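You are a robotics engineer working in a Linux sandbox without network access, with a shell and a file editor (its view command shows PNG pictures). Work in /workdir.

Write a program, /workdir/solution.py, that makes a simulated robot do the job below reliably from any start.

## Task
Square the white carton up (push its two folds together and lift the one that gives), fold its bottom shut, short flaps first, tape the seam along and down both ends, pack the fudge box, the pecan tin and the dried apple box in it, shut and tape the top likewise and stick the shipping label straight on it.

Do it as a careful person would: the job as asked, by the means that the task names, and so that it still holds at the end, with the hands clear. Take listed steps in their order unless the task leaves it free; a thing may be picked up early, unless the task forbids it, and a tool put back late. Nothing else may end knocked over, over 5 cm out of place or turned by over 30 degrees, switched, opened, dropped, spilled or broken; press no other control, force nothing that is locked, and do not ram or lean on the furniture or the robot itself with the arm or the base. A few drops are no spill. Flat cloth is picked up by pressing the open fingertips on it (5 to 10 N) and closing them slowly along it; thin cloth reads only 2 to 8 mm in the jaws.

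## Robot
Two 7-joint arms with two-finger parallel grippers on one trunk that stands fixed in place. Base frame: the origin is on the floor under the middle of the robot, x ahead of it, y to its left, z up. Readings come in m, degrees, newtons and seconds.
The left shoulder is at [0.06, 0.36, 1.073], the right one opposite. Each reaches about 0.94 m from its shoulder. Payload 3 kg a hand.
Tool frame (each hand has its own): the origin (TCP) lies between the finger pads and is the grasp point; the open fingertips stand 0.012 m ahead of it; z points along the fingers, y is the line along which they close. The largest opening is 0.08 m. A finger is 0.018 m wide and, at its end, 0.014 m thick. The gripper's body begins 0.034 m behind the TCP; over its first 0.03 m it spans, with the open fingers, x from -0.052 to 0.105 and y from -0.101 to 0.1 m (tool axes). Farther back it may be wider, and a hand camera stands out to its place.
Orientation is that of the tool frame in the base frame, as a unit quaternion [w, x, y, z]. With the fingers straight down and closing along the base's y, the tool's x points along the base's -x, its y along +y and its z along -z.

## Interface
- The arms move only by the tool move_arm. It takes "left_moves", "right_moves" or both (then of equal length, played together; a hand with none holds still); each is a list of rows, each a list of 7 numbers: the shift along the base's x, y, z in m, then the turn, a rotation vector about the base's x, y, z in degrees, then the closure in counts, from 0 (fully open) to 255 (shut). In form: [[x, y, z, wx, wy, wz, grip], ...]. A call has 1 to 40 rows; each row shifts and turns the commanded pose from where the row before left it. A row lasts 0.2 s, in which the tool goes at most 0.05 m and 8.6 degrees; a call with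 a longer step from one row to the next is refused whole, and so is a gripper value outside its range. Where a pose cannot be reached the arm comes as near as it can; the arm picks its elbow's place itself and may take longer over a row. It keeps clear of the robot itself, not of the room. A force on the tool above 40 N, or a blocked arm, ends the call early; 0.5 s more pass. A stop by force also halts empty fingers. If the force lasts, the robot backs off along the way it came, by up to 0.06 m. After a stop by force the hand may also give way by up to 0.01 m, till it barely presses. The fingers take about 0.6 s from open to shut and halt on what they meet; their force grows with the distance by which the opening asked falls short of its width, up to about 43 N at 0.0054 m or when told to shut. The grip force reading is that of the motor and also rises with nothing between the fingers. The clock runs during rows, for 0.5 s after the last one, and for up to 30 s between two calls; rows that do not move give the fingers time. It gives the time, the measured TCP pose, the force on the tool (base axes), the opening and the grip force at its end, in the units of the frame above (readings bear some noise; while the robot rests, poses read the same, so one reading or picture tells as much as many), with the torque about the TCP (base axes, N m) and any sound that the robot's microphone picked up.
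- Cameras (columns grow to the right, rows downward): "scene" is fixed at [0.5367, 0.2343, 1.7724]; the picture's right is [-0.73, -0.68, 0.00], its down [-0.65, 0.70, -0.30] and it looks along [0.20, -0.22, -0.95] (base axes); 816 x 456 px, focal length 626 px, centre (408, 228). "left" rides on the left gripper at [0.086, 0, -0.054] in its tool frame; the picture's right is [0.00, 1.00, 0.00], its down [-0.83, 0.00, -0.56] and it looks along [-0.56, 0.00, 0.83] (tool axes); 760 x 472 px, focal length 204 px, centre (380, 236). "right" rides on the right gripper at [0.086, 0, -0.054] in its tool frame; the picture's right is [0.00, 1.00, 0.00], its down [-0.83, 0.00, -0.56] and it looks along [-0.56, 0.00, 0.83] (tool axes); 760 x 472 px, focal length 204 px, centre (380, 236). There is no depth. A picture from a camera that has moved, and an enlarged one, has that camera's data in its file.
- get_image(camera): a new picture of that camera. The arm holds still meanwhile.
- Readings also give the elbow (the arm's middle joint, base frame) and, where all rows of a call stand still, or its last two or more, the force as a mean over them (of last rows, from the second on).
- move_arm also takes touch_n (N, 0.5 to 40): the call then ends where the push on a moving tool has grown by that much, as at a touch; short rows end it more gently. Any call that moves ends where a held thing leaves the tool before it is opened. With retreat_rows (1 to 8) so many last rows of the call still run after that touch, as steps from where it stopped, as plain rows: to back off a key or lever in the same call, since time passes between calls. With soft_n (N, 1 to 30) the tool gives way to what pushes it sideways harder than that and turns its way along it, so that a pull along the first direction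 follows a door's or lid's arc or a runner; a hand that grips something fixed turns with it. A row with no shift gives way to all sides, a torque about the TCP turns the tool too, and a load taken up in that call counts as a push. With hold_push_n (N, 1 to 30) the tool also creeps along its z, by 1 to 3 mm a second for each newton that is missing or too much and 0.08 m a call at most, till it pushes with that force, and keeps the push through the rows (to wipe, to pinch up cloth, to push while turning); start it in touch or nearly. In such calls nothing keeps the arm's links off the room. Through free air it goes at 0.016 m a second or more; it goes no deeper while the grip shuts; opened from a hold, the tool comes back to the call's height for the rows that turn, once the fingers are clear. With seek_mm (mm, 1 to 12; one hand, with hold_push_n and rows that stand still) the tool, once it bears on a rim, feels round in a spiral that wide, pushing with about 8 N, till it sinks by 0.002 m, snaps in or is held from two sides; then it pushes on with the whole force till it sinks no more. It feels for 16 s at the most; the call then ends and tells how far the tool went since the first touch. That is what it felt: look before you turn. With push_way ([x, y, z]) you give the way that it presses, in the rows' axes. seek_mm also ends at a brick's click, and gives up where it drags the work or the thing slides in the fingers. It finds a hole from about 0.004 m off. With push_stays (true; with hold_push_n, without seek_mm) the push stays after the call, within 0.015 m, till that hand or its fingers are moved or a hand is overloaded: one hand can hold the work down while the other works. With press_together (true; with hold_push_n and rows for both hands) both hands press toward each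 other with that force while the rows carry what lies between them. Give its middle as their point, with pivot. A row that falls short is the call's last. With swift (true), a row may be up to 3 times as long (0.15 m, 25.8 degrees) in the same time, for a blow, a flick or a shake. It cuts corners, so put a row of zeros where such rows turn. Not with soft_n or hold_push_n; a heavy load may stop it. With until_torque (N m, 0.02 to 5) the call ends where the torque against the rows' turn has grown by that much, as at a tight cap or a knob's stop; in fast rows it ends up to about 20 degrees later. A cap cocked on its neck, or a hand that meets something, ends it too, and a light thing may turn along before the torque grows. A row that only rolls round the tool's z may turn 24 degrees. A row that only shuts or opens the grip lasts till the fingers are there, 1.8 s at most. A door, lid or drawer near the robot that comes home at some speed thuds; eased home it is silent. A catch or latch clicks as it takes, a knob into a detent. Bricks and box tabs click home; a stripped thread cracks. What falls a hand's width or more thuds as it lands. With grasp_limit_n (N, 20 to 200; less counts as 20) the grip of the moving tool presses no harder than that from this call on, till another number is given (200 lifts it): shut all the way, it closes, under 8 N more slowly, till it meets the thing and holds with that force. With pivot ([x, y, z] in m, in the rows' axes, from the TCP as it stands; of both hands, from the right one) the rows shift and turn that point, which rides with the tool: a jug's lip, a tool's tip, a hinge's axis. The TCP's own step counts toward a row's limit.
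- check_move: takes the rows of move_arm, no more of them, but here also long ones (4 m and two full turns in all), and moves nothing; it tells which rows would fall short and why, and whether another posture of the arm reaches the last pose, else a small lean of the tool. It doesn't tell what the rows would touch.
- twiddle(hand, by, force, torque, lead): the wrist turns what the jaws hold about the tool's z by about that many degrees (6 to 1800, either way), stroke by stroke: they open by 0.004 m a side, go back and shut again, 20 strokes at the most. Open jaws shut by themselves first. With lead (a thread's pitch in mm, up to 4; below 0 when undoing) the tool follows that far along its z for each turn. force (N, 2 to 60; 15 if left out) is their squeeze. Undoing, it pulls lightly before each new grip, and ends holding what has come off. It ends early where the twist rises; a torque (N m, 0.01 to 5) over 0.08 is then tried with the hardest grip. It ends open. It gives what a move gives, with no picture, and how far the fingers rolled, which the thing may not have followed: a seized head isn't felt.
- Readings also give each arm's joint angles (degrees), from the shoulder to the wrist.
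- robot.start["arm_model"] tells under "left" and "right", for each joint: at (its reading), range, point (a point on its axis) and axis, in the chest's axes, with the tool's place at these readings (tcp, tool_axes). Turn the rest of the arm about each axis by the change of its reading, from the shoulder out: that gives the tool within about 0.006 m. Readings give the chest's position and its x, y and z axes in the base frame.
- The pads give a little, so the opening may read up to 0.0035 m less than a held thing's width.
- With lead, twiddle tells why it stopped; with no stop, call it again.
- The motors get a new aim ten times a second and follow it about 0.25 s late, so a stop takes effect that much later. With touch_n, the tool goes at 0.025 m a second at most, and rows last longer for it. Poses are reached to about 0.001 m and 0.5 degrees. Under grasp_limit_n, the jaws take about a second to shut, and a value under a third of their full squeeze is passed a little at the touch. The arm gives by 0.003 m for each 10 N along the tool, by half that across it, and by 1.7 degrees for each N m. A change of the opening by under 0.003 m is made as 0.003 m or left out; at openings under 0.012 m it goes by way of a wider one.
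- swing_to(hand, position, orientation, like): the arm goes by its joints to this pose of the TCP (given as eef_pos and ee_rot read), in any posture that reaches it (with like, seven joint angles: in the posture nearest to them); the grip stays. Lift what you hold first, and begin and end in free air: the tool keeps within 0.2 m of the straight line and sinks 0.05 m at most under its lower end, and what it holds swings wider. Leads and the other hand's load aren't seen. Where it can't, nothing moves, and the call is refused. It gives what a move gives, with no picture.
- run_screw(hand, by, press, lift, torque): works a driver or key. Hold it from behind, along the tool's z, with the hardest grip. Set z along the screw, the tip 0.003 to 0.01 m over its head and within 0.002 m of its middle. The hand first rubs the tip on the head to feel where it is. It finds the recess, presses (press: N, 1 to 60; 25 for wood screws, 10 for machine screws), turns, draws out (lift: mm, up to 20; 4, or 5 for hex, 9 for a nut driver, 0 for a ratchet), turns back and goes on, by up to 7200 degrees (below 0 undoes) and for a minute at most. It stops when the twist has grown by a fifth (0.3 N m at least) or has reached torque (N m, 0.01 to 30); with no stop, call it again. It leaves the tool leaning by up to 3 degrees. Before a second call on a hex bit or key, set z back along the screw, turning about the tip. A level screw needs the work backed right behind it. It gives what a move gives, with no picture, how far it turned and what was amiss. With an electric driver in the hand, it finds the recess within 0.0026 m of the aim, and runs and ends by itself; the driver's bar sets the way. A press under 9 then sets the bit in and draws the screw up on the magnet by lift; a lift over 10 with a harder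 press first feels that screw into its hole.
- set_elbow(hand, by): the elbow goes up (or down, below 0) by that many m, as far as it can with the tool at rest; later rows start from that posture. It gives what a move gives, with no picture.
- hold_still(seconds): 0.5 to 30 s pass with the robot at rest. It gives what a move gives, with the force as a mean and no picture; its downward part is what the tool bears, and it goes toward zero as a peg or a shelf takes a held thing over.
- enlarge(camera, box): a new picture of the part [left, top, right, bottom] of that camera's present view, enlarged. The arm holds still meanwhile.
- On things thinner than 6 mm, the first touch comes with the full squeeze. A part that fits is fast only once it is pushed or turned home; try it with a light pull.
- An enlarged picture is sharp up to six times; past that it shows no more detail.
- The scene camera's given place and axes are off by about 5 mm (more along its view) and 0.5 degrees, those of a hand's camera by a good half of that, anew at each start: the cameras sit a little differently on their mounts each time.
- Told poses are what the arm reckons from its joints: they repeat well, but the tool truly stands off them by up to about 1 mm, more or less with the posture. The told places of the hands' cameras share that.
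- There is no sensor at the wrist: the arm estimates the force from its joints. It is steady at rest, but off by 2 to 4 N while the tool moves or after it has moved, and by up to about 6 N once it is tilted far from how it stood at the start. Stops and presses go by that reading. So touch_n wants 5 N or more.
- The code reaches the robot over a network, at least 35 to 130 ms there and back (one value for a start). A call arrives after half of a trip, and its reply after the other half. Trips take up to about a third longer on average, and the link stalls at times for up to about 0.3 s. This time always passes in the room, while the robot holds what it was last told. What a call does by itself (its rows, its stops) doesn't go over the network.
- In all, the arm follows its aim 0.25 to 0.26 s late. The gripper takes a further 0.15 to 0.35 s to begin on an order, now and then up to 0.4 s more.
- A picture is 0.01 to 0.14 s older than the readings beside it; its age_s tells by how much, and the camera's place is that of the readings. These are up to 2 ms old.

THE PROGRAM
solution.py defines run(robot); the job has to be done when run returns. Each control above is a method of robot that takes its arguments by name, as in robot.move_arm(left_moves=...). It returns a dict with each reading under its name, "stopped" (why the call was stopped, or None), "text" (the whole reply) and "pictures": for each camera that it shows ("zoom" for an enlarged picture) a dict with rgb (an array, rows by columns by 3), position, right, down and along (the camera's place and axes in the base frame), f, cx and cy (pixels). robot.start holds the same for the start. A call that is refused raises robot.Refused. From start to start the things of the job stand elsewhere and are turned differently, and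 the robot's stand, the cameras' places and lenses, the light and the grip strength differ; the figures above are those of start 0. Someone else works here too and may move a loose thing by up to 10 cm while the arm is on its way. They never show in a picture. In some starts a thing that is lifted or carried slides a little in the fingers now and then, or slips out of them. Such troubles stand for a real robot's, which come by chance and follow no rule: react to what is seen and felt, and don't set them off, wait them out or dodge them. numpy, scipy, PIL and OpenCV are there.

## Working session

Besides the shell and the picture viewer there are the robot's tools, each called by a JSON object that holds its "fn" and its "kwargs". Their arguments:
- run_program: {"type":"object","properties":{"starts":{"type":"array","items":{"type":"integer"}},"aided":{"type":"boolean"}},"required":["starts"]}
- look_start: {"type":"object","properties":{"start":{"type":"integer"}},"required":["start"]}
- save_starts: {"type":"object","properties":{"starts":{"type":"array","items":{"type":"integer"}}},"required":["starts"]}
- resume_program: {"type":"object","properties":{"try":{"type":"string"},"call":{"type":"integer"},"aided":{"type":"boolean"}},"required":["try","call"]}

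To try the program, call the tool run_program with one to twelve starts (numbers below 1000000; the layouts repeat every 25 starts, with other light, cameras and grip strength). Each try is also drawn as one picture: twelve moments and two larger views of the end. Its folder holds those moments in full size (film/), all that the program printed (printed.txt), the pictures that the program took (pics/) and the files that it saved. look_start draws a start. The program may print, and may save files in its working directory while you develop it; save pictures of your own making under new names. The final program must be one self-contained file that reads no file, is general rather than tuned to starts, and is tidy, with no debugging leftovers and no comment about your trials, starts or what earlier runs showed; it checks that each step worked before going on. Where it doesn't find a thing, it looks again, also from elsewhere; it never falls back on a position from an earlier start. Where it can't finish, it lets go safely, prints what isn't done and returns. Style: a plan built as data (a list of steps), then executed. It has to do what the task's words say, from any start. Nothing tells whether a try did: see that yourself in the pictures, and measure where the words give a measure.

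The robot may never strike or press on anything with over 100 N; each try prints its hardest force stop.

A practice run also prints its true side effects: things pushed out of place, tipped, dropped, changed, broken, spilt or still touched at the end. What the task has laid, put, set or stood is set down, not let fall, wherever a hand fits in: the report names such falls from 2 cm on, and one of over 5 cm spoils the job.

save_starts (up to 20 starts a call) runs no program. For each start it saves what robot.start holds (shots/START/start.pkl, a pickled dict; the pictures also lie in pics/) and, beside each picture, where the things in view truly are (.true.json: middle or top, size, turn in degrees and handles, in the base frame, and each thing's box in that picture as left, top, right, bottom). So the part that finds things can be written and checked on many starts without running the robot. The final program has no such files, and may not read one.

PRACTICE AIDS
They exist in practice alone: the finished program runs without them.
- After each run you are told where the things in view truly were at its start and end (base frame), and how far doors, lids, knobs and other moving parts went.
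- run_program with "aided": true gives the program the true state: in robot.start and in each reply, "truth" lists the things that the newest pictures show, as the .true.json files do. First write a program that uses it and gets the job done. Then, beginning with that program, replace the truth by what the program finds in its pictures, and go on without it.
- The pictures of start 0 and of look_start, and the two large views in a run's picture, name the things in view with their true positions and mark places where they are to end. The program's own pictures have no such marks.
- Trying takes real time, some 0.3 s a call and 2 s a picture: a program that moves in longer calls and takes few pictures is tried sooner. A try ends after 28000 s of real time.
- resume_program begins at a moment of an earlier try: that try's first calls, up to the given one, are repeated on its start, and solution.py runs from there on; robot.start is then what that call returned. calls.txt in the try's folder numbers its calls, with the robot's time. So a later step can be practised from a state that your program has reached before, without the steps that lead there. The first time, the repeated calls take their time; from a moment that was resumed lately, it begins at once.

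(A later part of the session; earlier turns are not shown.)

```bash
cd /workdir && sed -n 1,300p src/b_see.py
```

```text
# ---------------------------------------------------------------- the things

WHITE, RED, PURPLE, BLUE, GREEN, YELLOW, ORANGE, SLATE, DARK, HIDDEN = range(10)
TAPE = (YELLOW, ORANGE)
TABLE_HUE = (0.6, -0.12)
# A colour's hue is (log red/green, log blue/green).
HUES = [(WHITE, (0.02, -0.05)), (RED, TABLE_HUE), (PURPLE, (0.47, 0.6)), (BLUE, (-0.3, 0.4)), (GREEN, (-0.5, -0.5)),
        (YELLOW, (0.3, -1.1)), (YELLOW, (0.15, -0.75)), (ORANGE, (0.5, -0.75)), (SLATE, (-0.11, 0.15))]


def votes(pro, neutral=()):
    """For each colour, how it speaks for a thing being at a pixel."""
    table = -np.ones(HIDDEN + 1, np.float32)
    table[[HIDDEN, *neutral]] = 0
    table[list(pro)] = 1
    return table


CARTON, FUDGE, TIN, APPLE, GUN, FEEDER = "carton", "fudge box", "pecan tin", "dried apple box", "tape gun", "label feeder"
GOODS = {FUDGE: (0.1, 0.052, 0.036), TIN: (0.056, 0.056, 0.062), APPLE: (0.085, 0.05, 0.04)}
LOOSE = (*GOODS, GUN)
BODY = {name: [block((-0.5, 0.5), (-0.5, 0.5), (0, 1)) * size] for name, size in GOODS.items()}
# The gun's frame has its origin under the roll's hub and x along the handle; the feeder's is that of its label.
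HANDLE = block((-0.183, -0.056), (-0.0366, -0.0146), (0.012, 0.046))
ROLLER = vec(0.112, -0.0596, 0.029)
GUN_BODY = [HANDLE, drum(0.006, 0, 0.053, (0, 0.058)), drum(*ROLLER[:2], 0.012, (0, 0.058))]
TAPE_SPAN = np.vstack([block([x], [y], (0.005, 0.053)) for x, y in ((0.046, 0.035), (0.121, -0.052))])
LABEL = block((-0.057, 0.057), (-0.038, 0.038), [0.075])
FEEDER_BODY = [block((-0.033, 0.085), (-0.06, 0.06), (0, 0.075)), LABEL]
# A stance is a way in which a thing can rest: how it is tipped over, and the turn after which it looks the same.
FLAT = np.eye(3)
BOX_STANCES = [(FLAT, 180), (rot(X, 90), 180), (rot(X, 90) @ rot(Z, 90), 180)]
# The gun may also lie on its other side, its belly, its back or its nose: so far rolled round its handle, and pitched.
GUN_RESTS = [(0, 0), (180, -4), (90, -7), (-90, -20), (-90, 49)]
# layers: (convex solids, colour votes) to match in pictures; body: blocks to keep clear of.
Kind = namedtuple("Kind", "layers body stances")
KINDS = {
    GUN: Kind([([HANDLE, drum(0.006, 0, 0.036, [0.058])], votes([BLUE], [WHITE, SLATE, DARK, *TAPE])),
               ([*GUN_BODY, TAPE_SPAN], votes([BLUE, *TAPE], [WHITE, SLATE, DARK]))],
              GUN_BODY, [(rot(Y, pitch) @ rot(X, roll), 360) for roll, pitch in GUN_RESTS]),
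    FUDGE: Kind([(BODY[FUDGE], votes([PURPLE], [WHITE, SLATE, DARK]))], BODY[FUDGE], BOX_STANCES),
    TIN: Kind([([drum(0, 0, 0.028, (0, 0.062))], votes([GREEN, YELLOW], [WHITE, DARK, ORANGE]))],
              BODY[TIN], [(FLAT, 1), (rot(X, 90), 180)]),
    APPLE: Kind([(BODY[APPLE], votes([YELLOW], [WHITE, DARK, ORANGE]))], BODY[APPLE], BOX_STANCES),
    FEEDER: Kind([(FEEDER_BODY, votes([SLATE, DARK], [WHITE, BLUE])), ([LABEL], 2 * votes([WHITE]))], FEEDER_BODY, [(FLAT, 360)]),
}


class Placed:
    """What has a place on the table as its first three fields."""

    @property
    def place(self):
        return Place(*self[:3])

    def at(self, place, **changes):
        return self._replace(**place._asdict(), **changes)


class Thing(Placed, namedtuple("Thing", "x y yaw lift roll pitch stance name")):
    """A loose thing: its place, how far it is raised and tilted by what it rests on, and the number of its stance."""

    @classmethod
    def flat(cls, name, place):
        return cls(*place, 0, 0, 0, 0, name)

    @property
    def period(self):
        return KINDS[self.name].stances[self.stance][1]

    @property
    def size(self):
        kind = KINDS[self.name]
        return np.ptp(np.vstack(kind.body) @ kind.stances[self.stance][0].T, axis=0)

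    @property
    def askew(self):
        return bool(self.roll or self.pitch)

    def resting(self, place):
        return self.at(place, lift=0, roll=0, pitch=0)

    def turned_to(self, yaw):
        """The same thing, told by another of the turns in which it looks alike."""
        roll, pitch, _ = rot(Z, self.yaw - yaw) @ (self.roll, self.pitch, 0)
        return self._replace(yaw=yaw, roll=roll, pitch=pitch)

    def pose(self, pose):
        """A pose that is given for the thing at rest at the origin, where the thing is now."""
        middle = Z * self.size[2] / 2
        return self.place.pose(pose.moved(-middle).turned(rot(X, self.roll) @ rot(Y, self.pitch)).moved(middle + self.lift * Z))

    def tipped(self, pose):
        """A pose that is given for the thing lying flat at the origin, as it is when the thing rests there in its stance."""
        kind = KINDS[self.name]
        R, body = kind.stances[self.stance][0], np.vstack(kind.body)
        middle = Z * body[:, 2].max() / 2
        return pose.moved(-middle).turned(R).moved(-Z * ((body - middle) @ R[2]).min())

    def solids(self, parts=None):
        frame = self.pose(self.tipped(Pose(0 * Z, FLAT, 0)))
        return [part @ frame.R.T + frame.p for part in parts or KINDS[self.name].body]

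    def roof(self):
        """Points all over the thing's top."""
        spans = [np.transpose([part.min(axis=0), part.max(axis=0)]) for part in self.at(BASE).solids()]
        return self.place.point(np.vstack([lattice((xs, ys, (top, top)), 0.012) for xs, ys, (_, top) in spans]))


LENGTH, WIDTH, FLAP, BOARD = 0.22, 0.15, 0.075, 0.0035
END, SIDE = LENGTH / 2 + BOARD, WIDTH / 2 + BOARD
ON_FLAPS, ON_BOTTOM, FLOOR = 0.176, 0.1035, 0.005
# The outline of a finger as its hand's camera sees it, in tool axes from the pad's face.
FINGER_OUTLINE = np.array([(-PAD, 0, -0.0056), (-PAD, 0.009, -0.0056), (PAD, 0.009, -0.0056), (PAD, 0.009, 0.0089), (PAD, 0, 0.0089),
                           (PAD, FINGER, 0.0089), (PAD, FINGER, -0.0056), (PAD, 0.0265, -0.0236)])
PANEL = block((-1, 1), (0, 1), (0, 1))
EDGES = np.array([((u, v, 0.7), X) for v in (0, 1) for u in sweep(-0.875, 0.875, 0.125)]
                 + [((u, v, 0.7), Y) for u in (-1, 1) for v in sweep(0.125, 0.875, 0.125)])
# An edge that two panels share counts once.
OWN_EDGES = np.array([[(index % 4 < 2 or abs(u) < 1) and (index < 4 or v > 0) for u, v, _ in EDGES[:, 0]] for index in range(8)])
# Changes to try in fitting: shifts, a turn, turns that leave one end wall where it is, the shear, and each flap.
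CARTON_STEPS = np.insert(np.diag((0.005, 0.005, 1.5, 3, 5, 5, 5, 5)), [3], [(side * 0.006, 0, 3, -3, 0, 0, 0, 0) for side in HANDS], 0)
DOUBT = vec(0, 0, 1.5, 1.5, 0.45, 0.45, 0.45, 0.45)
CARD_VOTES = votes([WHITE, ORANGE], [DARK, SLATE, PURPLE, GREEN, YELLOW, BLUE])


class Carton(Placed, namedtuple("Carton", "x y yaw shear near far left right rim lying")):
    """The carton: its place, the angle of its corners, how far each flap at its mouth is folded in,
    the height of their hinges when it stands, and whether it lies with its mouth toward -x."""

    @property
    def spread(self):
        """Whether it stands with its flaps bent out, ready for packing."""
        return not self.lying and max(self.left, self.right) < -20

    def holds(self, thing):
        return self.rim == ON_BOTTOM and (abs(self.place.local((thing.x, thing.y, 0))) < (SIDE, END, 1)).all()

    def panels(self):
        """For the four walls and then their flaps: the middle of the foot, and the half width, height and thickness."""
        across = vec(sin(self.shear), -cos(self.shear), 0) * WIDTH / 2
        along, outward = Y * LENGTH / 2, vec(cos(self.shear), sin(self.shear), 0)
        walls, flaps = [], []
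        for middle, half, normal, angle, drop in (
                (-across, along, -X, self.near, 0), (across, along, X, self.far, 0),
                (along, across, outward, self.left, 0.004), (-along, across, -outward, self.right, 0.004)):
            up, face = Z * cos(angle) - normal * sin(angle), normal * cos(angle) + Z * sin(angle)
            walls.append((middle, half, self.rim * Z, BOARD * normal))
            flaps.append((middle + (self.rim - drop) * Z, 0.98 * half, FLAP * up, BOARD * face))
        panels = np.array(walls + flaps)
        if self.lying:
            panels = panels @ rot(Y, 90)
            panels[:, 0] += (self.rim + FLAP) / 2, 0, across[0] + BOARD
        return self.place.point(panels[:, 0]), panels[:, 1:] @ rot(Z, self.yaw).T

    def solids(self, hollow=False):
        feet, sizes = self.panels()
        corners = feet[:, None] + PANEL @ sizes
        return list(corners) if hollow else [np.vstack(corners[:4]), *corners[4:]]

    def edges(self, eye):
        """Points on the panels' edges that show from the eye, and each edge's direction there."""
        feet, sizes = self.panels()
        points, ways = (feet[:, None] + EDGES[:, 0] @ sizes)[OWN_EDGES], (EDGES[:, 1] @ sizes)[OWN_EDGES]
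        start, end = ((p - feet[:, None]) @ np.linalg.inv(sizes) - (0, 0.5, 0.5) for p in (eye, points))
        part = start[..., 2:] / (start - end + 1e-9)[..., 2:]
        crossed = (abs(start + part * (end - start)) < (1, 0.5, 1)) & (0 < part) & (part < 0.99)
        shown = ~crossed.all(axis=2).any(axis=0)
        return points[shown], ways[shown]


# ---------------------------------------------------------------- seeing

class View:
    """A picture, sorted into colours."""

    def __init__(self, picture, hidden):
        rgb = cv2.GaussianBlur(picture["rgb"].astype(np.float32), (0, 0), 0.7) + 4
        self.rgb = cv2.resize(rgb, None, fx=2, fy=2)
        self.eye = np.array(picture["position"]) - TABLE_TOP
        self.axes = np.array([picture["right"], picture["down"], picture["along"]], float)
        self.focal, self.centre = 2 * picture["f"], 2 * vec(picture["cx"], picture["cy"]) - 0.5
        self.hidden = self.cover(hidden, 10)
        self.hidden[int(self.centre[1] + 0.74 * self.focal):] = True
        shade = cv2.GaussianBlur(np.log(self.rgb[..., 1]), (0, 0), 1.2)
        self.slopes = np.dstack([*np.gradient(shade), ~self.hidden])
        self.colours = None

    def hues(self):
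        return np.log(self.rgb[..., ::2] / self.rgb[..., 1:2])

    def table_light(self):
        """The colour cast and the brightness that the red table top shows."""
        seen = ~self.hidden[::4, ::4]
        hues, bright = self.hues()[::4, ::4][seen], self.rgb[::4, ::4, 0][seen]
        reddish = abs(hues[:, 1] - TABLE_HUE[1]) < 0.35
        table = reddish & (hues[:, 0] > np.percentile(hues[reddish, 0], 95) - 0.2)
        return np.median(hues[table], axis=0) - TABLE_HUE, np.median(bright[table])

    def sort_colours(self, cast, brightness):
        ticks = (np.arange(128) - 63.5) / 32
        gaps = [np.add.outer((ticks - red) ** 2, (ticks - blue) ** 2) for _, (red, blue) in HUES]
        nearest = np.array([colour for colour, _ in HUES], np.uint8)[np.argmin(gaps, axis=0)]
        index = np.clip((self.hues() - np.float32(cast)) * 32 + 64, 0, 127).astype(np.uint8)
        self.colours = nearest[index[..., 0], index[..., 1]]
        self.colours[(self.colours == WHITE) & (self.rgb[..., 1] < 0.55 * brightness)] = DARK
        self.colours[(self.colours == SLATE) & (self.rgb[..., 1] > 0.9 * brightness)] = WHITE
        self.colours[self.hidden] = HIDDEN

    def project(self, points):
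        seen = (points - self.eye) @ self.axes.T
        return self.centre + self.focal * seen[..., :2] / np.maximum(seen[..., 2:], 0.02)

    def draw(self, mask, solids, corner=(0, 0)):
        for points in solids:
            outline = cv2.convexHull(np.rint((self.project(points) - corner) * 16).astype(np.int32))
            cv2.fillConvexPoly(mask, outline, 1, shift=4)
        return mask

    def cover(self, solids, margin=0):
        """The pixels that the solids cover."""
        ahead = [points for points in solids if ((points - self.eye) @ self.axes[2]).max() > 0.02]
        mask = self.draw(np.zeros(self.rgb.shape[:2], np.uint8), ahead)
        return cv2.dilate(mask, np.ones((2 * margin + 1,) * 2)) > 0

    def sample(self, image, points, outside=0):
        """The image's values where a grid of points shows."""
        return cv2.remap(image, self.project(points).astype(np.float32), None, cv2.INTER_NEAREST,
                         borderMode=cv2.BORDER_CONSTANT, borderValue=outside)

    def shows(self, colours, points):
        """For each point, whether the picture has one of the colours there."""
        return np.isin(self.sample(self.colours, points[None], HIDDEN)[0], colours)

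    def contrast(self, points, ways, robot=False):
        """How well the picture bears out edges that run these ways through the points."""
        run = self.project(points + 0.01 * ways) - self.project(points)
        down, right, seen = self.sample(self.slopes, points[None])[0].T
        slope = abs(right * run[:, 1] - down * run[:, 0]) / (np.linalg.norm(run, axis=1) + 1e-9)
        return (slope / (slope + (0.1 if robot else 0.012)) - 0.45) @ np.maximum(seen, robot)

    def mount_error(self, pose):
        """How far a hand's camera sits off its stated place, in tool axes, going by where the open fingers show."""
        corners = FINGER_OUTLINE + pose.w / 2 * Y
        marks = np.array([(start + part * way, way) * vec(1, side, 1) for start, way in zip(corners, np.diff(corners, axis=0))
                          for part in sweep(0.15, 0.85, 0.14) for side in (1, -1)]) @ pose.R.T

        def score(error):
            return self.contrast(marks[:, 0] + pose.p - pose.R @ error, marks[:, 1], robot=True) - 2e4 * error @ error

        return climb(score, max(block(*[sweep(-0.009, 0.009, 0.0015)] * 3), key=score), 0.001 * np.eye(3), 4)[0]

    def ground(self):
        """Where each pixel's ray meets the table's plane."""
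        columns, rows = np.meshgrid(*(np.arange(n, dtype=np.float32) for n in self.rgb.shape[1::-1]))
        rays = np.dstack([columns - self.centre[0], rows - self.centre[1], np.full_like(rows, self.focal)]) @ self.axes
        return self.eye + rays * (self.eye[2] / np.maximum(-rays[..., 2:], 1))


class Evidence:
    """The votes of the pixels of one picture around some solids."""

    def __init__(self, view, ballot, solids, margin):
        points = np.vstack(solids)
        self.view, self.pixel = view, max((points.mean(0) - view.eye) @ view.axes[2], 0.05) / view.focal
        pixels, size = view.project(points), np.array(ballot.shape[::-1])
        self.corner = np.clip(pixels.min(0) - margin / self.pixel, 0, size - 2).astype(int)
        end = np.clip(pixels.max(0) + margin / self.pixel, self.corner + 2, size).astype(int)
        self.ballot = ballot[self.corner[1]:end[1], self.corner[0]:end[0]]
        self.soft = cv2.GaussianBlur(self.ballot, (0, 0), 2)

    def mask(self, solids):
        return self.view.draw(np.zeros(self.soft.shape, np.uint8), solids, self.corner)

    def score(self, solids):
        """The area that speaks for the solids less that against them, in square centimetres."""
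        mask = self.mask(solids)
        return cv2.mean(self.soft, mask)[0] * cv2.countNonZero(mask) * (100 * self.pixel) ** 2

    def tally(self, solids):
        """Pixel counts: for and against inside the outline, all inside, and for and against just outside."""
        mask = self.mask(solids)
        rim, band = (cv2.dilate(mask, np.ones((2 * int(width / self.pixel) + 1,) * 2)) for width in (0.003, 0.012))
        inside, outside = self.ballot[mask > 0], self.ballot[band > rim]
        return vec((inside > 0).sum(), (inside < 0).sum(), inside.size, (outside > 0).sum(), (outside < 0).sum() + 0.2 * outside.size)


# Shares of the pixels: for a thing and against it inside its outline, and for it just outside.
Match = namedtuple("Match", "pro contra spill")


def match(evidence, solids):
    """How well the solids fit, going by those pictures that show something of their place."""
    tallies = [item.tally(solids) for item in evidence]
    pro, contra, inside, spill, clean = sum([tally for tally in tallies if tally[0] + tally[1] > 0.1 * tally[2]] or tallies)
    return Match(pro / (inside + 1), contra / (inside + 1), spill / (spill + clean + 1))
```

```bash
cd /workdir && sed -n 301,540p src/b_see.py; cat mk.py
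```

```text
def climb(score, start, steps, levels):
    """Pattern search for the values with the highest score, by steps that halve from level to level."""
    best, steps = np.array(start, float), np.vstack([steps, -steps])
    top = score(best)
    for level in range(levels):
        for _ in range(10):
            before = best
            for change in steps / 2 ** level:
                if change.any() and (value := score(best + change)) > top:
                    best, top = best + change, value
            if best is before:
                break
            if (value := score(2 * best - before)) > top:
                best, top = 2 * best - before, value
    return best, top


def fit_thing(guess, layers, fallen):
    """The score and the state of the thing near the guess that best fits the evidence for its layers."""
    def score(values):
        thing = Thing(*values, *guess[6:])
        area = sum(item.score(parts) for solids, items in layers for parts in [thing.solids(solids)] for item in items)
        sunk = max(0, -min(part[:, 2].min() for part in thing.solids())) if fallen else 0
        return area - abs(area) * (0.03 * bool(guess.stance) + abs(values[3:]) @ (0.5, 0.001, 0.001) + 5 * sunk)

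    steps = np.diag((0.02, 0.02, 14 * (guess.period > 1), 0.02, 14, 14))
    ends = [climb(score, guess._replace(yaw=guess.yaw + turn)[:6], steps[:3], 2) for turn in range(0, guess.period, 30)]
    start = max(ends, key=lambda end: end[1])[0]
    steps[:2, :2] = steps[:2, :2] @ rot(Z, -start[2])[:2, :2]
    if fallen:
        rays = [item.view.eye - (*start[:2], 0) for item in layers[0][1]]
        steps = np.vstack([steps] + [0.02 * vec(x / z, y / z, 0, 1, 0, 0) for x, y, z in rays])
    values, top = climb(score, start, steps if fallen else steps[:3] / 4, 5)
    return top, Thing(*values, *guess[6:])._replace(yaw=wrap(values[2], guess.period))


CELL = 0.005
GRID = np.dstack(np.meshgrid(np.arange(0.2, 1.35, CELL), np.arange(-0.95, 1.15, CELL), 0.0, indexing="ij"))


def cells(chart, points):
    """The values of a chart of the table under the points."""
    index = np.clip(np.rint((points[..., :2] - GRID[0, 0, :2]) / CELL), 0, np.array(chart.shape) - 1).astype(int)
    return chart[index[..., 0], index[..., 1]]


def footprint(points):
    corners = np.rint((points[:, 1::-1] - GRID[0, 0, 1::-1]) / CELL * 16).astype(np.int32)
    return cv2.fillConvexPoly(np.zeros(GRID.shape[:2], np.uint8), cv2.convexHull(corners), 1, shift=4) > 0


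def depth(region):
    """How far each cell lies inside the region."""
    return cv2.distanceTransform(region.astype(np.uint8), cv2.DIST_L2, 5) * CELL


def patches(region, width, area):
    """The parts of a region that are at least so wide and so large, with their holes filled."""
    opened = cv2.morphologyEx(region.astype(np.uint8), cv2.MORPH_OPEN, np.ones((round(width / CELL),) * 2))
    outlines = cv2.findContours(opened, cv2.RETR_EXTERNAL, cv2.CHAIN_APPROX_SIMPLE)[-2]
    return cv2.drawContours(0 * opened, [part for part in outlines if cv2.contourArea(part) * CELL ** 2 > area], -1, 1, cv2.FILLED) > 0


class Scene:
    """What is known of the table and the things on it."""

    def __init__(self, rig):
        self.rig, self.light, self.mount_errors = rig, {}, {hand: [] for hand in HANDS}
        self.things, self.carton = {}, None
        self.table = self.clutter = np.zeros(GRID.shape[:2], bool)

    def look(self, *hands):
        views = []
        for hand in hands:
            view, pose, errors = View(self.rig.picture(hand), self.rig.solids(hand)), self.rig.pose(hand), self.mount_errors[hand]
            if hand not in self.light:
                self.light[hand] = view.table_light()
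            if len(errors) < 5 and pose.w > 0.075:
                errors.append(view.mount_error(pose))
            view.eye += pose.R @ np.median(errors, axis=0)
            view.sort_colours(*self.light[hand])
            views.append(view)
        return views

    def contents(self):
        return [name for name in GOODS if self.carton.holds(self.things[name])]

    def bodies(self, but=()):
        parts = [part for name, thing in self.things.items() if name not in but for part in thing.solids()]
        return parts + (self.carton.solids(self.carton.spread) if self.carton and CARTON not in but else [])

    def heights(self, but=(), margin=0.01):
        """A chart of how high things stand on the table."""
        chart = np.minimum(1.6 * depth(self.clutter) + 0.02 * self.clutter, 0.3 * ("clutter" not in but)).astype(np.float32)
        for points in self.bodies(but):
            chart = np.maximum(chart, footprint(points) * np.float32(points[:, 2].max()))
        return cv2.dilate(chart, cv2.getStructuringElement(cv2.MORPH_ELLIPSE, (2 * round(margin / CELL) + 1,) * 2))

    def heights_of(self, name):
        return self.heights(but=[other for other in (*KINDS, CARTON, "clutter") if other != name])

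    def chart_table(self, views):
        red = np.any([view.sample(view.colours, GRID, HIDDEN) == RED for view in views], axis=0)
        top = patches(red, 0.025, 0.01) | self.table
        if not top.any():
            raise Trouble("the table is not in sight")
        self.table = footprint(GRID[top])

    def chart_clutter(self, views):
        """Chart whatever stands on the table besides the things of the job."""
        bare, taken = np.zeros((2, *GRID.shape[:2]), bool)
        known = [np.vstack(thing.solids()) for thing in (self.carton, *self.things.values())]
        for view in views:
            colours = view.sample(np.where(view.cover(known, 8), np.uint8(HIDDEN), view.colours), GRID, HIDDEN)
            bare |= colours == RED
            taken |= (colours != RED) & (colours != HIDDEN)
        self.clutter = patches(taken & ~bare & (depth(self.table) > 0.025), 0.015, 0.0003)

    def peaks(self, views, ballots, height, size, near):
        """The likeliest spots on the table for a thing of that size."""
        charts = [view.sample(np.maximum(ballot, 0), GRID + height * Z) for view, ballot in zip(views, ballots)]
        chart = cv2.blur((np.max(charts, axis=0) + np.mean(charts, axis=0)) * (self.table & ~self.clutter), (round(size / CELL),) * 2)
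        if near:
            chart[np.linalg.norm(GRID[..., :2] - near[:2], axis=2) > 0.15] = 0
        spots, floor = [], 0.2 * chart.max()
        while len(spots) < 4 and chart.max() > floor:
            spots.append(GRID[np.unravel_index(chart.argmax(), chart.shape)][:2])
            chart[np.linalg.norm(GRID[..., :2] - spots[-1], axis=2) < 1.3 * size] = 0
        return spots

    def ballots(self, views, table, name):
        """Each picture's votes on a thing, without those that the other things account for."""
        ballots, carton = [], self.carton
        for view in views:
            ballot, covered = table[view.colours], view.cover(self.bodies([name]), 2)
            telling = np.isin(view.colours, (PURPLE, GREEN, BLUE))
            if name in GOODS:
                yellow = view.cover(self.bodies([name, FUDGE, FEEDER, CARTON]), 2)
                if carton and not carton.spread:
                    yellow |= view.cover(carton.solids(), 2)
                telling |= ~yellow
            ballots.append(ballot * (~covered | (view.colours == RED) | (telling & (ballot > 0))))
        return ballots

    def seek(self, name, views, lost=False):
        """Find a thing in the pictures and note how it lies; tell whether it was found.

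        One that is lost may lie anywhere, in any stance and on anything."""
        kind, last = KINDS[name], None if lost else self.things.get(name)
        ballots = [self.ballots(views, table, name) for _, table in kind.layers]
        outline, lift, found = np.vstack(kind.layers[0][0]), last.lift if last else 0, []
        fallen = lost or bool(last and last.askew)
        spots = self.peaks(views, ballots[0], lift + 0.8 * outline[:, 2].max(), np.ptp(outline[:, 1]), last)
        for spot in spots + ([last[:2]] if last and name == GUN else []):
            around = [Place(*spot, yaw).point(outline + lift * Z) for yaw in range(0, 360, 45)]
            layers = [(solids, [Evidence(view, ballot, around, 0.04) for view, ballot in zip(views, layer)])
                      for (solids, _), layer in zip(kind.layers, ballots)]
            stances = range(len(kind.stances)) if fallen else [last.stance if last else 0]
            thing = max(fit_thing(Thing(*spot, last.yaw if last else 0, lift, 0, 0, stance, name), layers, fallen) for stance in stances)[1]
            if fallen and not cells(self.heights([name], 0), thing.roof()).any():
                floor = FLOOR * self.carton.holds(thing)
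                thing = max(fit_thing(Thing(*thing[:3], floor, 0, 0, stance, name), layers, False) for stance in stances)[1]
            fits = [match(items, thing.solids(solids)) for solids, items in layers]
            if min(fit.pro for fit in fits) > 0.15:
                found.append((fits[-1].pro - 2 * fits[-1].contra - 1.5 * fits[-1].spill, thing))
        quality, thing = max(found, default=(0, None))
        if quality > 0.05:
            self.things[name] = thing
        return quality > 0.05

    def confirms(self, name, views):
        """Whether the pictures bear out that a thing lies as noted."""
        solids, table = KINDS[name].layers[0]
        parts = self.things[name].solids(solids)
        return match([Evidence(view, ballot, parts, 0.02) for view, ballot in zip(views, self.ballots(views, table, name))], parts).contra < 0.2

    def fit_carton(self, views, guesses, flat=False):
        """The carton near one of the guesses that best fits the pictures, and how well it does."""
        plain = (depth(self.table) > 0.01) & (depth(~self.clutter) > 0.015)
        around = [part for guess in guesses for part in guess.solids()]
        evidence = [Evidence(view, np.where(cells(plain, view.ground()), ballot, np.minimum(ballot, 0)), around, 0.14)
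                    for view, ballot in zip(views, self.ballots(views, CARD_VOTES, CARTON))]
        results = []
        for guess in guesses:
            def outline(values, guess=guess):
                solids = Carton(*values, *guess[8:]).solids()
                return sum(item.score(solids) for item in evidence) - np.sqrt(1 + abs(values - guess[:8])) @ DOUBT

            def score(values, guess=guess, outline=outline):
                carton = Carton(*values, *guess[8:])
                return outline(values) + 0.4 * sum(view.contrast(*carton.edges(view.eye)) for view in views)

            values, top = climb(outline, guess[:8], 8 * CARTON_STEPS[:3], 7 if flat else 4)
            if not flat:
                values = max((climb(score, start, CARTON_STEPS[:6], 2)[0] for start in (values, guess[:8])), key=score)
                for flap in np.eye(8, dtype=bool)[4:]:
                    values = max([values] + [np.where(flap, angle, values) for angle in range(-70, 106, 5)], key=score)
                values, top = climb(score, values, CARTON_STEPS, 4)
            results.append((top, Carton(*values, *guess[8:])))
        carton = max(results)[1]
        return carton, match(evidence, carton.solids())

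    def seek_carton(self, views, guesses):
        """Find the carton near one of the guesses and note how it is, with what is in it; tell whether it was found."""
        carton, fit = self.fit_carton(views, guesses)
        found = fit.pro > 0.08 + 3 * fit.contra
        if found:
            for thing in map(self.things.get, self.contents()):
                self.things[thing.name] = thing.at(carton.place.shifted(*self.carton.place.inverse.shifted(*thing.place)))
            self.carton = carton
        return found

    def seek_lost_carton(self, views):
        spots = self.peaks(views, self.ballots(views, votes([WHITE]), CARTON), 0.07, 0.15, None)
        return any(self.seek_carton(views, [self.carton.at(Place(*spot, self.carton.yaw + turn)) for turn in (-45, 0, 45, 90)])
                   for spot in sorted(spots, key=self.carton.place.distance))

    def seek_flat_carton(self, views):
        """Find the flat carton, and by the slits between its flaps which way round it lies."""
        found = []
        for spot in self.peaks(views, self.ballots(views, votes([WHITE]), CARTON), 0, 0.22, None):
            guesses = [Carton(*spot, yaw, 2, 0, 0, 0, 0, ON_FLAPS, True) for yaw in (-40, 0, 40)]
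            carton, fit = self.fit_carton(views, guesses, flat=True)
            if fit.pro > 0.4 and fit.contra < 0.08 and fit.spill < 0.25:
                found.append((fit.spill + fit.contra - fit.pro, carton))
        if not found:
            return False
        carton = min(found)[1]
        carton = carton._replace(yaw=wrap(carton.yaw, 180))
        slit = {}
        for side in HANDS:
            ys = side * (LENGTH - WIDTH) / 2 + np.arange(-0.015, 0.015, 0.001)
            lines = carton.place.point([[(end * x, y, 0.01) for y in ys] for end in (1, -1) for x in sweep(0.06, 0.115, 0.005)])
            rows = np.vstack([view.sample(view.rgb[..., 1] * ~view.hidden, lines) for view in views])
            rows = rows[rows.min(axis=1) > 0]
            slit[side] = np.median(1 - rows.min(axis=1) / np.median(rows, axis=1)) if len(rows) else 0.15
        self.carton = carton._replace(yaw=carton.yaw - 180 * (slit[RIGHT] > slit[LEFT]))
        return True
import sys,glob,pickle,base64,py_compile,os
cfg={k:eval(v) for k,v in(a.split('=') for a in sys.argv[1:] if '=' in a)}
s=''.join(open(f).read() for f in sorted(glob.glob('src/*.py')))
if 'final' not in sys.argv:
    if 'run' in cfg:
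        d=glob.glob(f"runs/{cfg['run']:03d}_start{cfg.get('s','*')}")[0];n,start,state=pickle.load(open(f"{d}/ck_{cfg.get('ck',cfg['first'])}.pkl",'rb'))
        cfg.update(call=n,start=base64.b64encode(pickle.dumps(start)),state=state);print('resume',os.path.basename(d),'call',n)
    s+='\nCFG='+repr(cfg)+'\n'+open('dev/truth.py').read()+(open('dev/extra.py').read() if 'extra' in sys.argv else '')+open('dev/hook.py').read()
open('solution.py','w').write(s);py_compile.compile('solution.py',doraise=True)
```

```bash
cd /workdir && cat dev/sub.py v/pre.py v/gunfit.py; cat fake.sh; cat brief.sh; free -m
```

```text
import glob,re
def path(f): return glob.glob(f'src/{f}_*.py')[0] if len(f)==1 else f
def sub(f,a,b):
    f=path(f);s=open(f).read();assert s.count(a)==1,(f,a,s.count(a));open(f,'w').write(s.replace(a,b))
def redef(f,name,new,indent='    '):
    f=path(f)
    s=open(f).read();m=re.search(r'^'+indent+'def '+name+r'\(.*?\n(?=\n*(?:'+indent+r'\S|\S|\Z))',s,re.S|re.M);assert m,name
    new=new.strip('\n');open(f,'w').write(s[:m.start()]+new+'\n'+s[m.end():] if new else s[:m.start()]+s[m.end():].lstrip('\n'))
import glob,pickle,time,zlib,os
exec(compile(''.join(open(f).read() for f in sorted(glob.glob('src/*.py'))),'sol','exec'))
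exec(open('dev/truth.py').read())
from PIL import Image
np.set_printoptions(precision=3,suppress=True,linewidth=170)
def I(v): return '['+' '.join(f'{x:.0f}' for x in v)+']'
L=pickle.load(open('dev/layouts.pkl','rb'))
class R_:
    def __init__(s,S): s.start=S
rig=Rig(R_(L[0][4]))
def rich(x):
    if isinstance(x,tuple) and x and isinstance(x[0],str) and x[0][0]=='@': return globals()[x[0][1:]](*x[1])
    if isinstance(x,dict): return {k:rich(v) for k,v in x.items()}
    return x
CAL={}
def cal(d):
    if d not in CAL:
        CAL[d]={}
        if 54<=int(d[5:8])<=55 and not os.environ.get('NOCAL'):
            V=load(d+'/see_003_flat.pk')[2];S,rows=pickle.load(open(d+'/rows.pkl','rb'));r=Rig(R_(S));r.reading=rows[0][3]
            CAL[d]={v.camera:v.axes@r.pose(v.camera).R@v.mount_error(r.pose(v.camera)) for v in V}
    return CAL[d]
def load(f):
    step,S,raw,cams,args,T=pickle.loads(zlib.decompress(open(f,'rb').read()));sc=Scene(None);vars(sc).update(rich(S));V=[]
    if 'places' in S: sc.things={k:Thing.flat(k,p) for k,p in sc.places.items()}
    for r,c in zip(raw,cams):
        v=View({**r[0],'rgb':cv2.imdecode(r[0]['rgb'],1)},r[1]);v.sort_colours(*sc.light[c]);v.camera=c;V.append(v);v.eye=v.eye+cal(os.path.dirname(f)).get(c,np.zeros(3))@v.axes
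    return step,sc,V,[rich(a) for a in args],T
PAL=np.array([(255,255,255),(150,40,40),(160,60,220),(60,120,255),(0,200,0),(240,220,0),(255,130,0),(110,130,160),(40,40,40),(0,90,90)],np.uint8)
def crop(v,solids,size=400,pad=.35,cls=False,more=()):
    im=(PAL[v.colours] if cls else np.clip(v.rgb,0,255).astype(np.uint8)).copy();p=v.project(np.vstack(solids));c=(p.min(0)+p.max(0))/2;h=np.ptp(p,axis=0).max()*(.5+pad);k=size/2/h
    im=cv2.warpAffine(im,np.array([[k,0,size/2-k*c[0]],[0,k,size/2-k*c[1]]]),(size,size),flags=cv2.INTER_NEAREST if cls else cv2.INTER_CUBIC)
    for S,col in((solids,(0,255,0)),(more,(255,0,255))):
        for s in S: cv2.polylines(im,[cv2.convexHull(np.rint(((v.project(s)-c)*k+size/2)*16).astype(np.int32))],True,col,1,cv2.LINE_AA,4)
    return im
def sheet(tiles,cols=4,out='v/a.png'):
    tiles=list(tiles)+[tiles[0]*0]*(-len(tiles)%cols);Image.fromarray(np.vstack([np.hstack(tiles[i:i+cols]) for i in range(0,len(tiles),cols)])).save(out)
exec(open('v/pre.py').read())
import sys
if not os.path.exists('v/gunset.pkl') or os.environ.get('NEW'):
    S=[]
    for f in sorted(glob.glob('runs/06[7-9]_*/see_*tape.pk')+glob.glob('runs/07[12]*/see_*tape.pk')):
        step,_,raw,cams,args,T=pickle.loads(zlib.decompress(open(f,'rb').read()));t=T.get('blue tape gun')
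        if t and t['centre'][2]>.7 and (t['tilt']>15 or (len(cams)>1 and '003_' not in f)): S.append((f,t['tilt']))
    pickle.dump(S,open('v/gunset.pkl','wb'))
S=pickle.load(open('v/gunset.pkl','rb'));M=[]
_m=match
def match(e,s): M.append(_m(e,s));return M[-1]
part=int(os.environ.get('P',0))
for f,tilt in S[part::2]:
    if os.environ.get('ONLY') and tilt<15: continue
    step,sc,V,args,T=load(f);t=T['blue tape gun'];n=f.split('see_')[1][:3]
    lost=any('LOST?' in l and f'see {int(n)} ' in l for l in open(os.path.dirname(f)+'/log.txt')) and len(V)>1 and not(len(V)==2 and sc.things[GUN].askew)
    M.clear();t0=time.time();ok=sc.seek(GUN,V,lost=lost);g=sc.things[GUN]
    h=g.solids([HANDLE])[0].mean(0)+TABLE_TOP-t['handles'][0];q=[m.pro-2*m.contra-1.5*m.spill for m in M[len(KINDS[GUN].layers)-1::len(KINDS[GUN].layers)]];k=int(np.argmax(q))*len(KINDS[GUN].layers) if q else 0
    print(f[6:8]+'_'+f.split('start')[1].split('/')[0]+':'+n,len(V),'L'*lost,'tilt',tilt,ok,g.stance,I(rot(Z,-g.yaw)@h*1000),round(wrap(g.yaw-t['yaw'])),I([g.lift*1000,g.roll,g.pitch]),np.round(M[k:k+len(KINDS[GUN].layers)],2).ravel(),f'{time.time()-t0:.0f}s',flush=True)
#!/bin/bash
export OMP_NUM_THREADS=1 OPENBLAS_NUM_THREADS=1
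L=${1:-range(25)}
S="list($L)[::2]" timeout 570 python3 -u - < v/fake.py > v/o1.txt 2>&1 &
O=v/b.png S="list($L)[1::2]" timeout 570 python3 -u - < v/fake.py > v/o2.txt 2>&1; wait; cat v/o1.txt v/o2.txt | grep -vE "(return_gun|clear_table|spin) \[[^{]*$" | cut -c1-200
#!/bin/bash
# brief.sh [run]: troubles only
n=${1:-$(ls runs | tail -1 | cut -d_ -f1)}
for d in $(ls -d runs/${n}_* | sort -V); do echo "== $d $(tail -1 $d/log.txt)"; awk '/^[0-9]+ /{h=$0;next} /^(end|Not done|Could not|The carton)/||/TROUBLE.*was stopped/{next} /^    (see|carton)/&&!/BAD|MISS|MOVED|LOST/{next} {if(h)print h;h="";print}' $d/log.txt | cut -c1-${W:-210}; done; date +%T
               total        used        free      shared  buff/cache   available
Mem:            3984         339        3547          13         338        3644
Swap:              0           0           0
```

```bash
cd /workdir && cat dev/hook.py dev/extra.py; wc dev/truth.py; df -h . | tail -1; du -sh runs
```

```text
# ================================================================ development hook
import os,builtins,pickle,base64,zlib,time,traceback,inspect
np.set_printoptions(precision=3,suppress=True,linewidth=170)
_log=open('log.txt','w');_trace=open('trace.txt','w')
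def print(*a,**k): builtins.print(*a,file=_log,flush=True);builtins.print('##',*a,file=_trace,flush=True)
def I(v): return '['+' '.join(f'{x:.0f}' for x in v)+']'
ROWS=[]
class Spy:
    def __init__(s,robot): s.r=robot;s.start=robot.start;s.Refused=robot.Refused;s.T={};s.n=CFG.get('call',0);s.clock=0;s.last=robot.start
    def __getattr__(s,name):
        def call(**k):
            try: r=getattr(s.r,name)(**k)
            except s.Refused as e: print('   refused',s.n,name,k.get('hand'),I(k.get('like',[])),str(e)[:160]);raise
            s.n+=1
            if name in('move_arm','swing_to','hold_still','set_elbow'):
                ROWS.append((name,k,{q:v for q,v in s.last.items() if q[:4] in('left','righ')},{q:v for q,v in r.items() if q[:4] in('left','righ','cloc')}));s.T={};s.last=r;s.clock=r['clock']
                who=[f'{f.function}:{f.lineno}' for f in inspect.stack(0) if hasattr(Job,f.function)][:2]
                t=f"{s.n} {r['clock']:.0f}s {name[:2]} {'<'.join(who)}"
                for h in('left','right'):
                    if h+'_moves' in k or k.get('hand')==h or np.linalg.norm(r[h+'_force'])>7:
                        t+=f" |{h[0]} p{I((np.array(r[h+'_eef_pos'])-TABLE_TOP)*1000)} w{r[h+'_gripper_width']*1000:.1f} F{I(r[h+'_force'])} q{I(r[h+'_joint angles'])}"
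                extra=r['text'].split('clock')[0].strip()
                builtins.print(t,extra[:200],file=_trace,flush=True)
                if r['stopped'] or max(np.linalg.norm(r[h+'_force'])*(h+'_moves' in k) for h in('left','right'))>CFG.get('fmax',28): print('   !',t,r['stopped'] or '')
                if 'sound' in r['text']: print('   sound',s.n,who,[l for l in r['text'].split('\n') if 'sound' in l])
            for t in r.get('truth') or []:
                if name in('get_image','enlarge'): s.T[t['name']]=t
            return r
        return call
def plain(x):
    if isinstance(x,(Place,Carton,Pose,Thing)): return ('@'+type(x).__name__,tuple(x))
    if isinstance(x,dict): return {k:plain(v) for k,v in x.items() if k not in('pictures','truth')}
    return x
def rich(x):
    if isinstance(x,tuple) and x and isinstance(x[0],str) and x[0][0]=='@': return globals()[x[0][1:]](*x[1])
    if isinstance(x,dict): return {k:rich(v) for k,v in x.items()}
    return x
def scene_state(sc): return plain({k:v for k,v in vars(sc).items() if k!='rig'})
_init=View.__init__
def _view(s,picture,*a): _init(s,picture,*a);s.raw=(picture,*a)
View.__init__=_view
def save(sc,what,views,*args):
    spy=sc.rig.robot;raw=[({**v.raw[0],'position':v.eye+TABLE_TOP,'rgb':cv2.imencode('.png',v.raw[0]['rgb'])[1]},*v.raw[1:]) for v in views]
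    cams=[getattr(v,'camera',None) for v in views]
    open(f'see_{spy.n:03d}_{what}.pk','wb').write(zlib.compress(pickle.dumps((STEP[0],scene_state(sc),raw,cams,[plain(a) for a in args],spy.T)),1))
_look=Scene.look
def look(sc,*cams):
    V=_look(sc,*cams)
    for v,c in zip(V,cams): v.camera=c
    return V
Scene.look=look
_seek=Scene.seek
def seek(sc,name,views,*a,**k):
    save(sc,name.split()[0],views,name);was=sc.things.get(name);ok=_seek(sc,name,views,*a,**k);T=sc.rig.robot.T;P=true_places(T).get(name)
    if P is None: print(f'    see {name}',ok and np.array(sc.things[name][:7]));return ok
    bad=not ok;more=''
    if ok:
        p=sc.things[name];e=np.r_[P.local(p.place.point((0,0,0)))[:2]*1000,wrap(p.yaw-P.yaw,p.period)];bad=abs(e).max()>CFG.get('tol',9)
        if k or any(p[3:7]): more=f'{np.array(p[3:7])}'
    if was and was.place.distance(P)>.015: more+=f' MOVED {I(1000*(np.array(P[:2])-was[:2]))} {wrap(P.yaw-was.yaw,was.period):.0f}'
    if k or bad: t=T['blue tape gun' if name==GUN else name];more+=f" LOST? c{np.array(t['centre'])} size{np.array(t['size'])}"
    print(f'    see {sc.rig.robot.n} {name}',I(e) if ok else 'MISSED','BAD'*int(bad),more)
    if CFG.get('truth')==1 or(CFG.get('truth') and bad and not k): sc.things[name]=Thing.flat(name,P);ok=True
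    return ok
Scene.seek=seek
def compare(sc,c,extra=''):
    spy=sc.rig.robot;t=true_carton(spy.T,c)
    if t is None: print('    carton',spy.n,np.array(c[:3]),I(c[3:8]),extra);return c
    e=np.r_[t.place.local(c.place.point((0,0,0)))[:2]*1000,np.array(c[2:8])-t[2:8]];bad=abs(e[:2]).max()>CFG.get('tol',9)-3 or abs(e[2])>CFG.get("tol",9)/3 or abs(e[3])>8 or abs(e[4:]).max()>25 or t.lying!=c.lying
    print('    carton',spy.n,np.array(t[:3]),I(t[3:8]),'lying'*t.lying,'err',I(e),extra,'BAD'*int(bad))
    return t if CFG.get('truth')==1 or(CFG.get('truth') and bad) else c
_fit=Scene.fit_carton;_flat=Scene.seek_flat_carton;QUIET=[0];STEP=[0]
def fit(sc,views,guesses,*a,**k):
    if not QUIET[0]: save(sc,'carton',views,*guesses)
    c,m=_fit(sc,views,guesses,*a,**k)
    return (c,m) if QUIET[0] else (compare(sc,c,np.round(m,2)),m)
def flat(sc,views):
    save(sc,'flat',views);QUIET[0]=1;ok=_flat(sc,views);QUIET[0]=0
    if not ok:
        print('    flat carton MISSED')
        if not CFG.get('truth'): return ok
        sc.carton=Carton(0,0,0,2,0,0,0,0,ON_FLAPS,True)
    sc.carton=compare(sc,sc.carton);return True
Scene.fit_carton=fit;Scene.seek_flat_carton=flat
def zoom(job,half=.3):
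    spy=job.rig.robot
    if not hasattr(job.rig,'sc'): job.rig.sc={k:v for k,v in spy.get_image(camera='scene')['pictures']['scene'].items() if k!='rgb'}
    pic=job.rig.sc;d=job.scene.carton.place.point((0,0,.1))+TABLE_TOP-pic['position'];z=d@pic['along']
    u,v=pic['cx']+pic['f']*(d@pic['right'])/z,pic['cy']+pic['f']*(d@pic['down'])/z;W,H=2*pic['cx'],2*pic['cy']
    w=min(pic['f']*half/z,W/2);h=w*H/W;u=np.clip(u,w,W-w);v=np.clip(v,h,H-h);spy.enlarge(camera='scene',box=[int(u-w),int(v-h),int(u+w),int(v+h)])
def traced(index,step):
    def action(job,*a):
        spy=job.rig.robot;STEP[0]=index
        if index<CFG.get('first',0) and CFG.get('state'): return
        if CFG.get('state'):
            J,S,R=map(rich,pickle.loads(zlib.decompress(base64.b64decode(CFG.pop('state')))))
            vars(job).update(J);vars(job.scene).update(S);vars(job.rig).update(R)
            if step.action in(Job.tape_half,Job.spin,Job.lay_label): job.views=dict(zip(HANDS,job.scene.look(*HANDS)))
        if index>CFG.get('last',99)+1: return
        st=(plain({k:v for k,v in vars(job).items() if k not in('rig','scene','views','outcomes')}),scene_state(job.scene),plain({k:v for k,v in vars(job.rig).items() if k not in('robot','arms')}))
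        pickle.dump((spy.n,plain(START[0]),base64.b64encode(zlib.compress(pickle.dumps(st)))),open(f'ck_{index}'+f'_{spy.n}'*os.path.exists(f'ck_{index}.pkl')+'.pkl','wb'))
        if index>CFG.get('last',99): return
        if spy.clock>CFG.get('cap',1350): raise SystemError('cap')
        print(f'{index} {step.what} @{spy.n} {spy.clock:.0f}s')
        try: return step.action(job,*a)
        except Exception as e: print('   TROUBLE',spy.n,repr(e) if isinstance(e,Trouble) else traceback.format_exc()[-700:]);raise
        finally:
            if job.scene.carton and CFG.get('zoom',1): zoom(job)
    return step._replace(action=action)
PLAN[:]=[traced(i,s) for i,s in enumerate(PLAN)]
_run=run;START=[0]
def run(robot):
    spy=Spy(robot)
    if CFG.get('start'): spy.start=pickle.loads(base64.b64decode(CFG['start']))
    START[0]=spy.start
    try: _run(spy)
    except Exception: print(traceback.format_exc()[-900:]);builtins.print('EXC')
    pickle.dump((plain(spy.start),ROWS),open('rows.pkl','wb'))
    print(f'end @{spy.n} {spy.clock:.0f}s')

# ================================================================ recovery drill: the jaws are opened on the way
import inspect,random
def drill(job):
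    rig=job.rig;spy=rig.robot;job.ready_gun();job.centre()
    job.take(job.approach(GUN,neat=True));c=job.scene.carton;real=Spy.__getattr__(spy,'move_arm')
    def move_arm(**k):
        rows=k['left_moves']
        if len(rows)<8: return real(**k)
        n=random.randint(3,len(rows)-1);rows=(rows+[[0]*6+[0]]*3)[:n+2];rows=rows[:n-1]+[r[:6]+[40] for r in rows[n-1:]]
        print('   DROP in row',n,'of',len(k['left_moves']));return {**real(left_moves=rows),'stopped':'drill'}
    spy.move_arm=move_arm
    try: job.carry(c.place.pose(poising(c.rim)[0]))
    except Trouble: pass
    finally: del spy.move_arm
    job.let_go()
def draw(job):
    g=job.scene.things[GUN]
    if g.x>job.station.x+.19 and not hasattr(job,'drawn'): job.drawn=1;job.draw_gun_out()
def after(job):
    if job.lost: job.recover()
    job.ready_gun()
PLAN[:]=PLAN[:6]+[Step('draw',draw),Step('after',after)]+[Step('drill',drill),Step('after',after)]*9+PLAN[-1:]
ATTEMPTS=3
  27  104 1599 dev/truth.py
/dev/vda        252G   11G   71G  13% /
8.6G	runs
```

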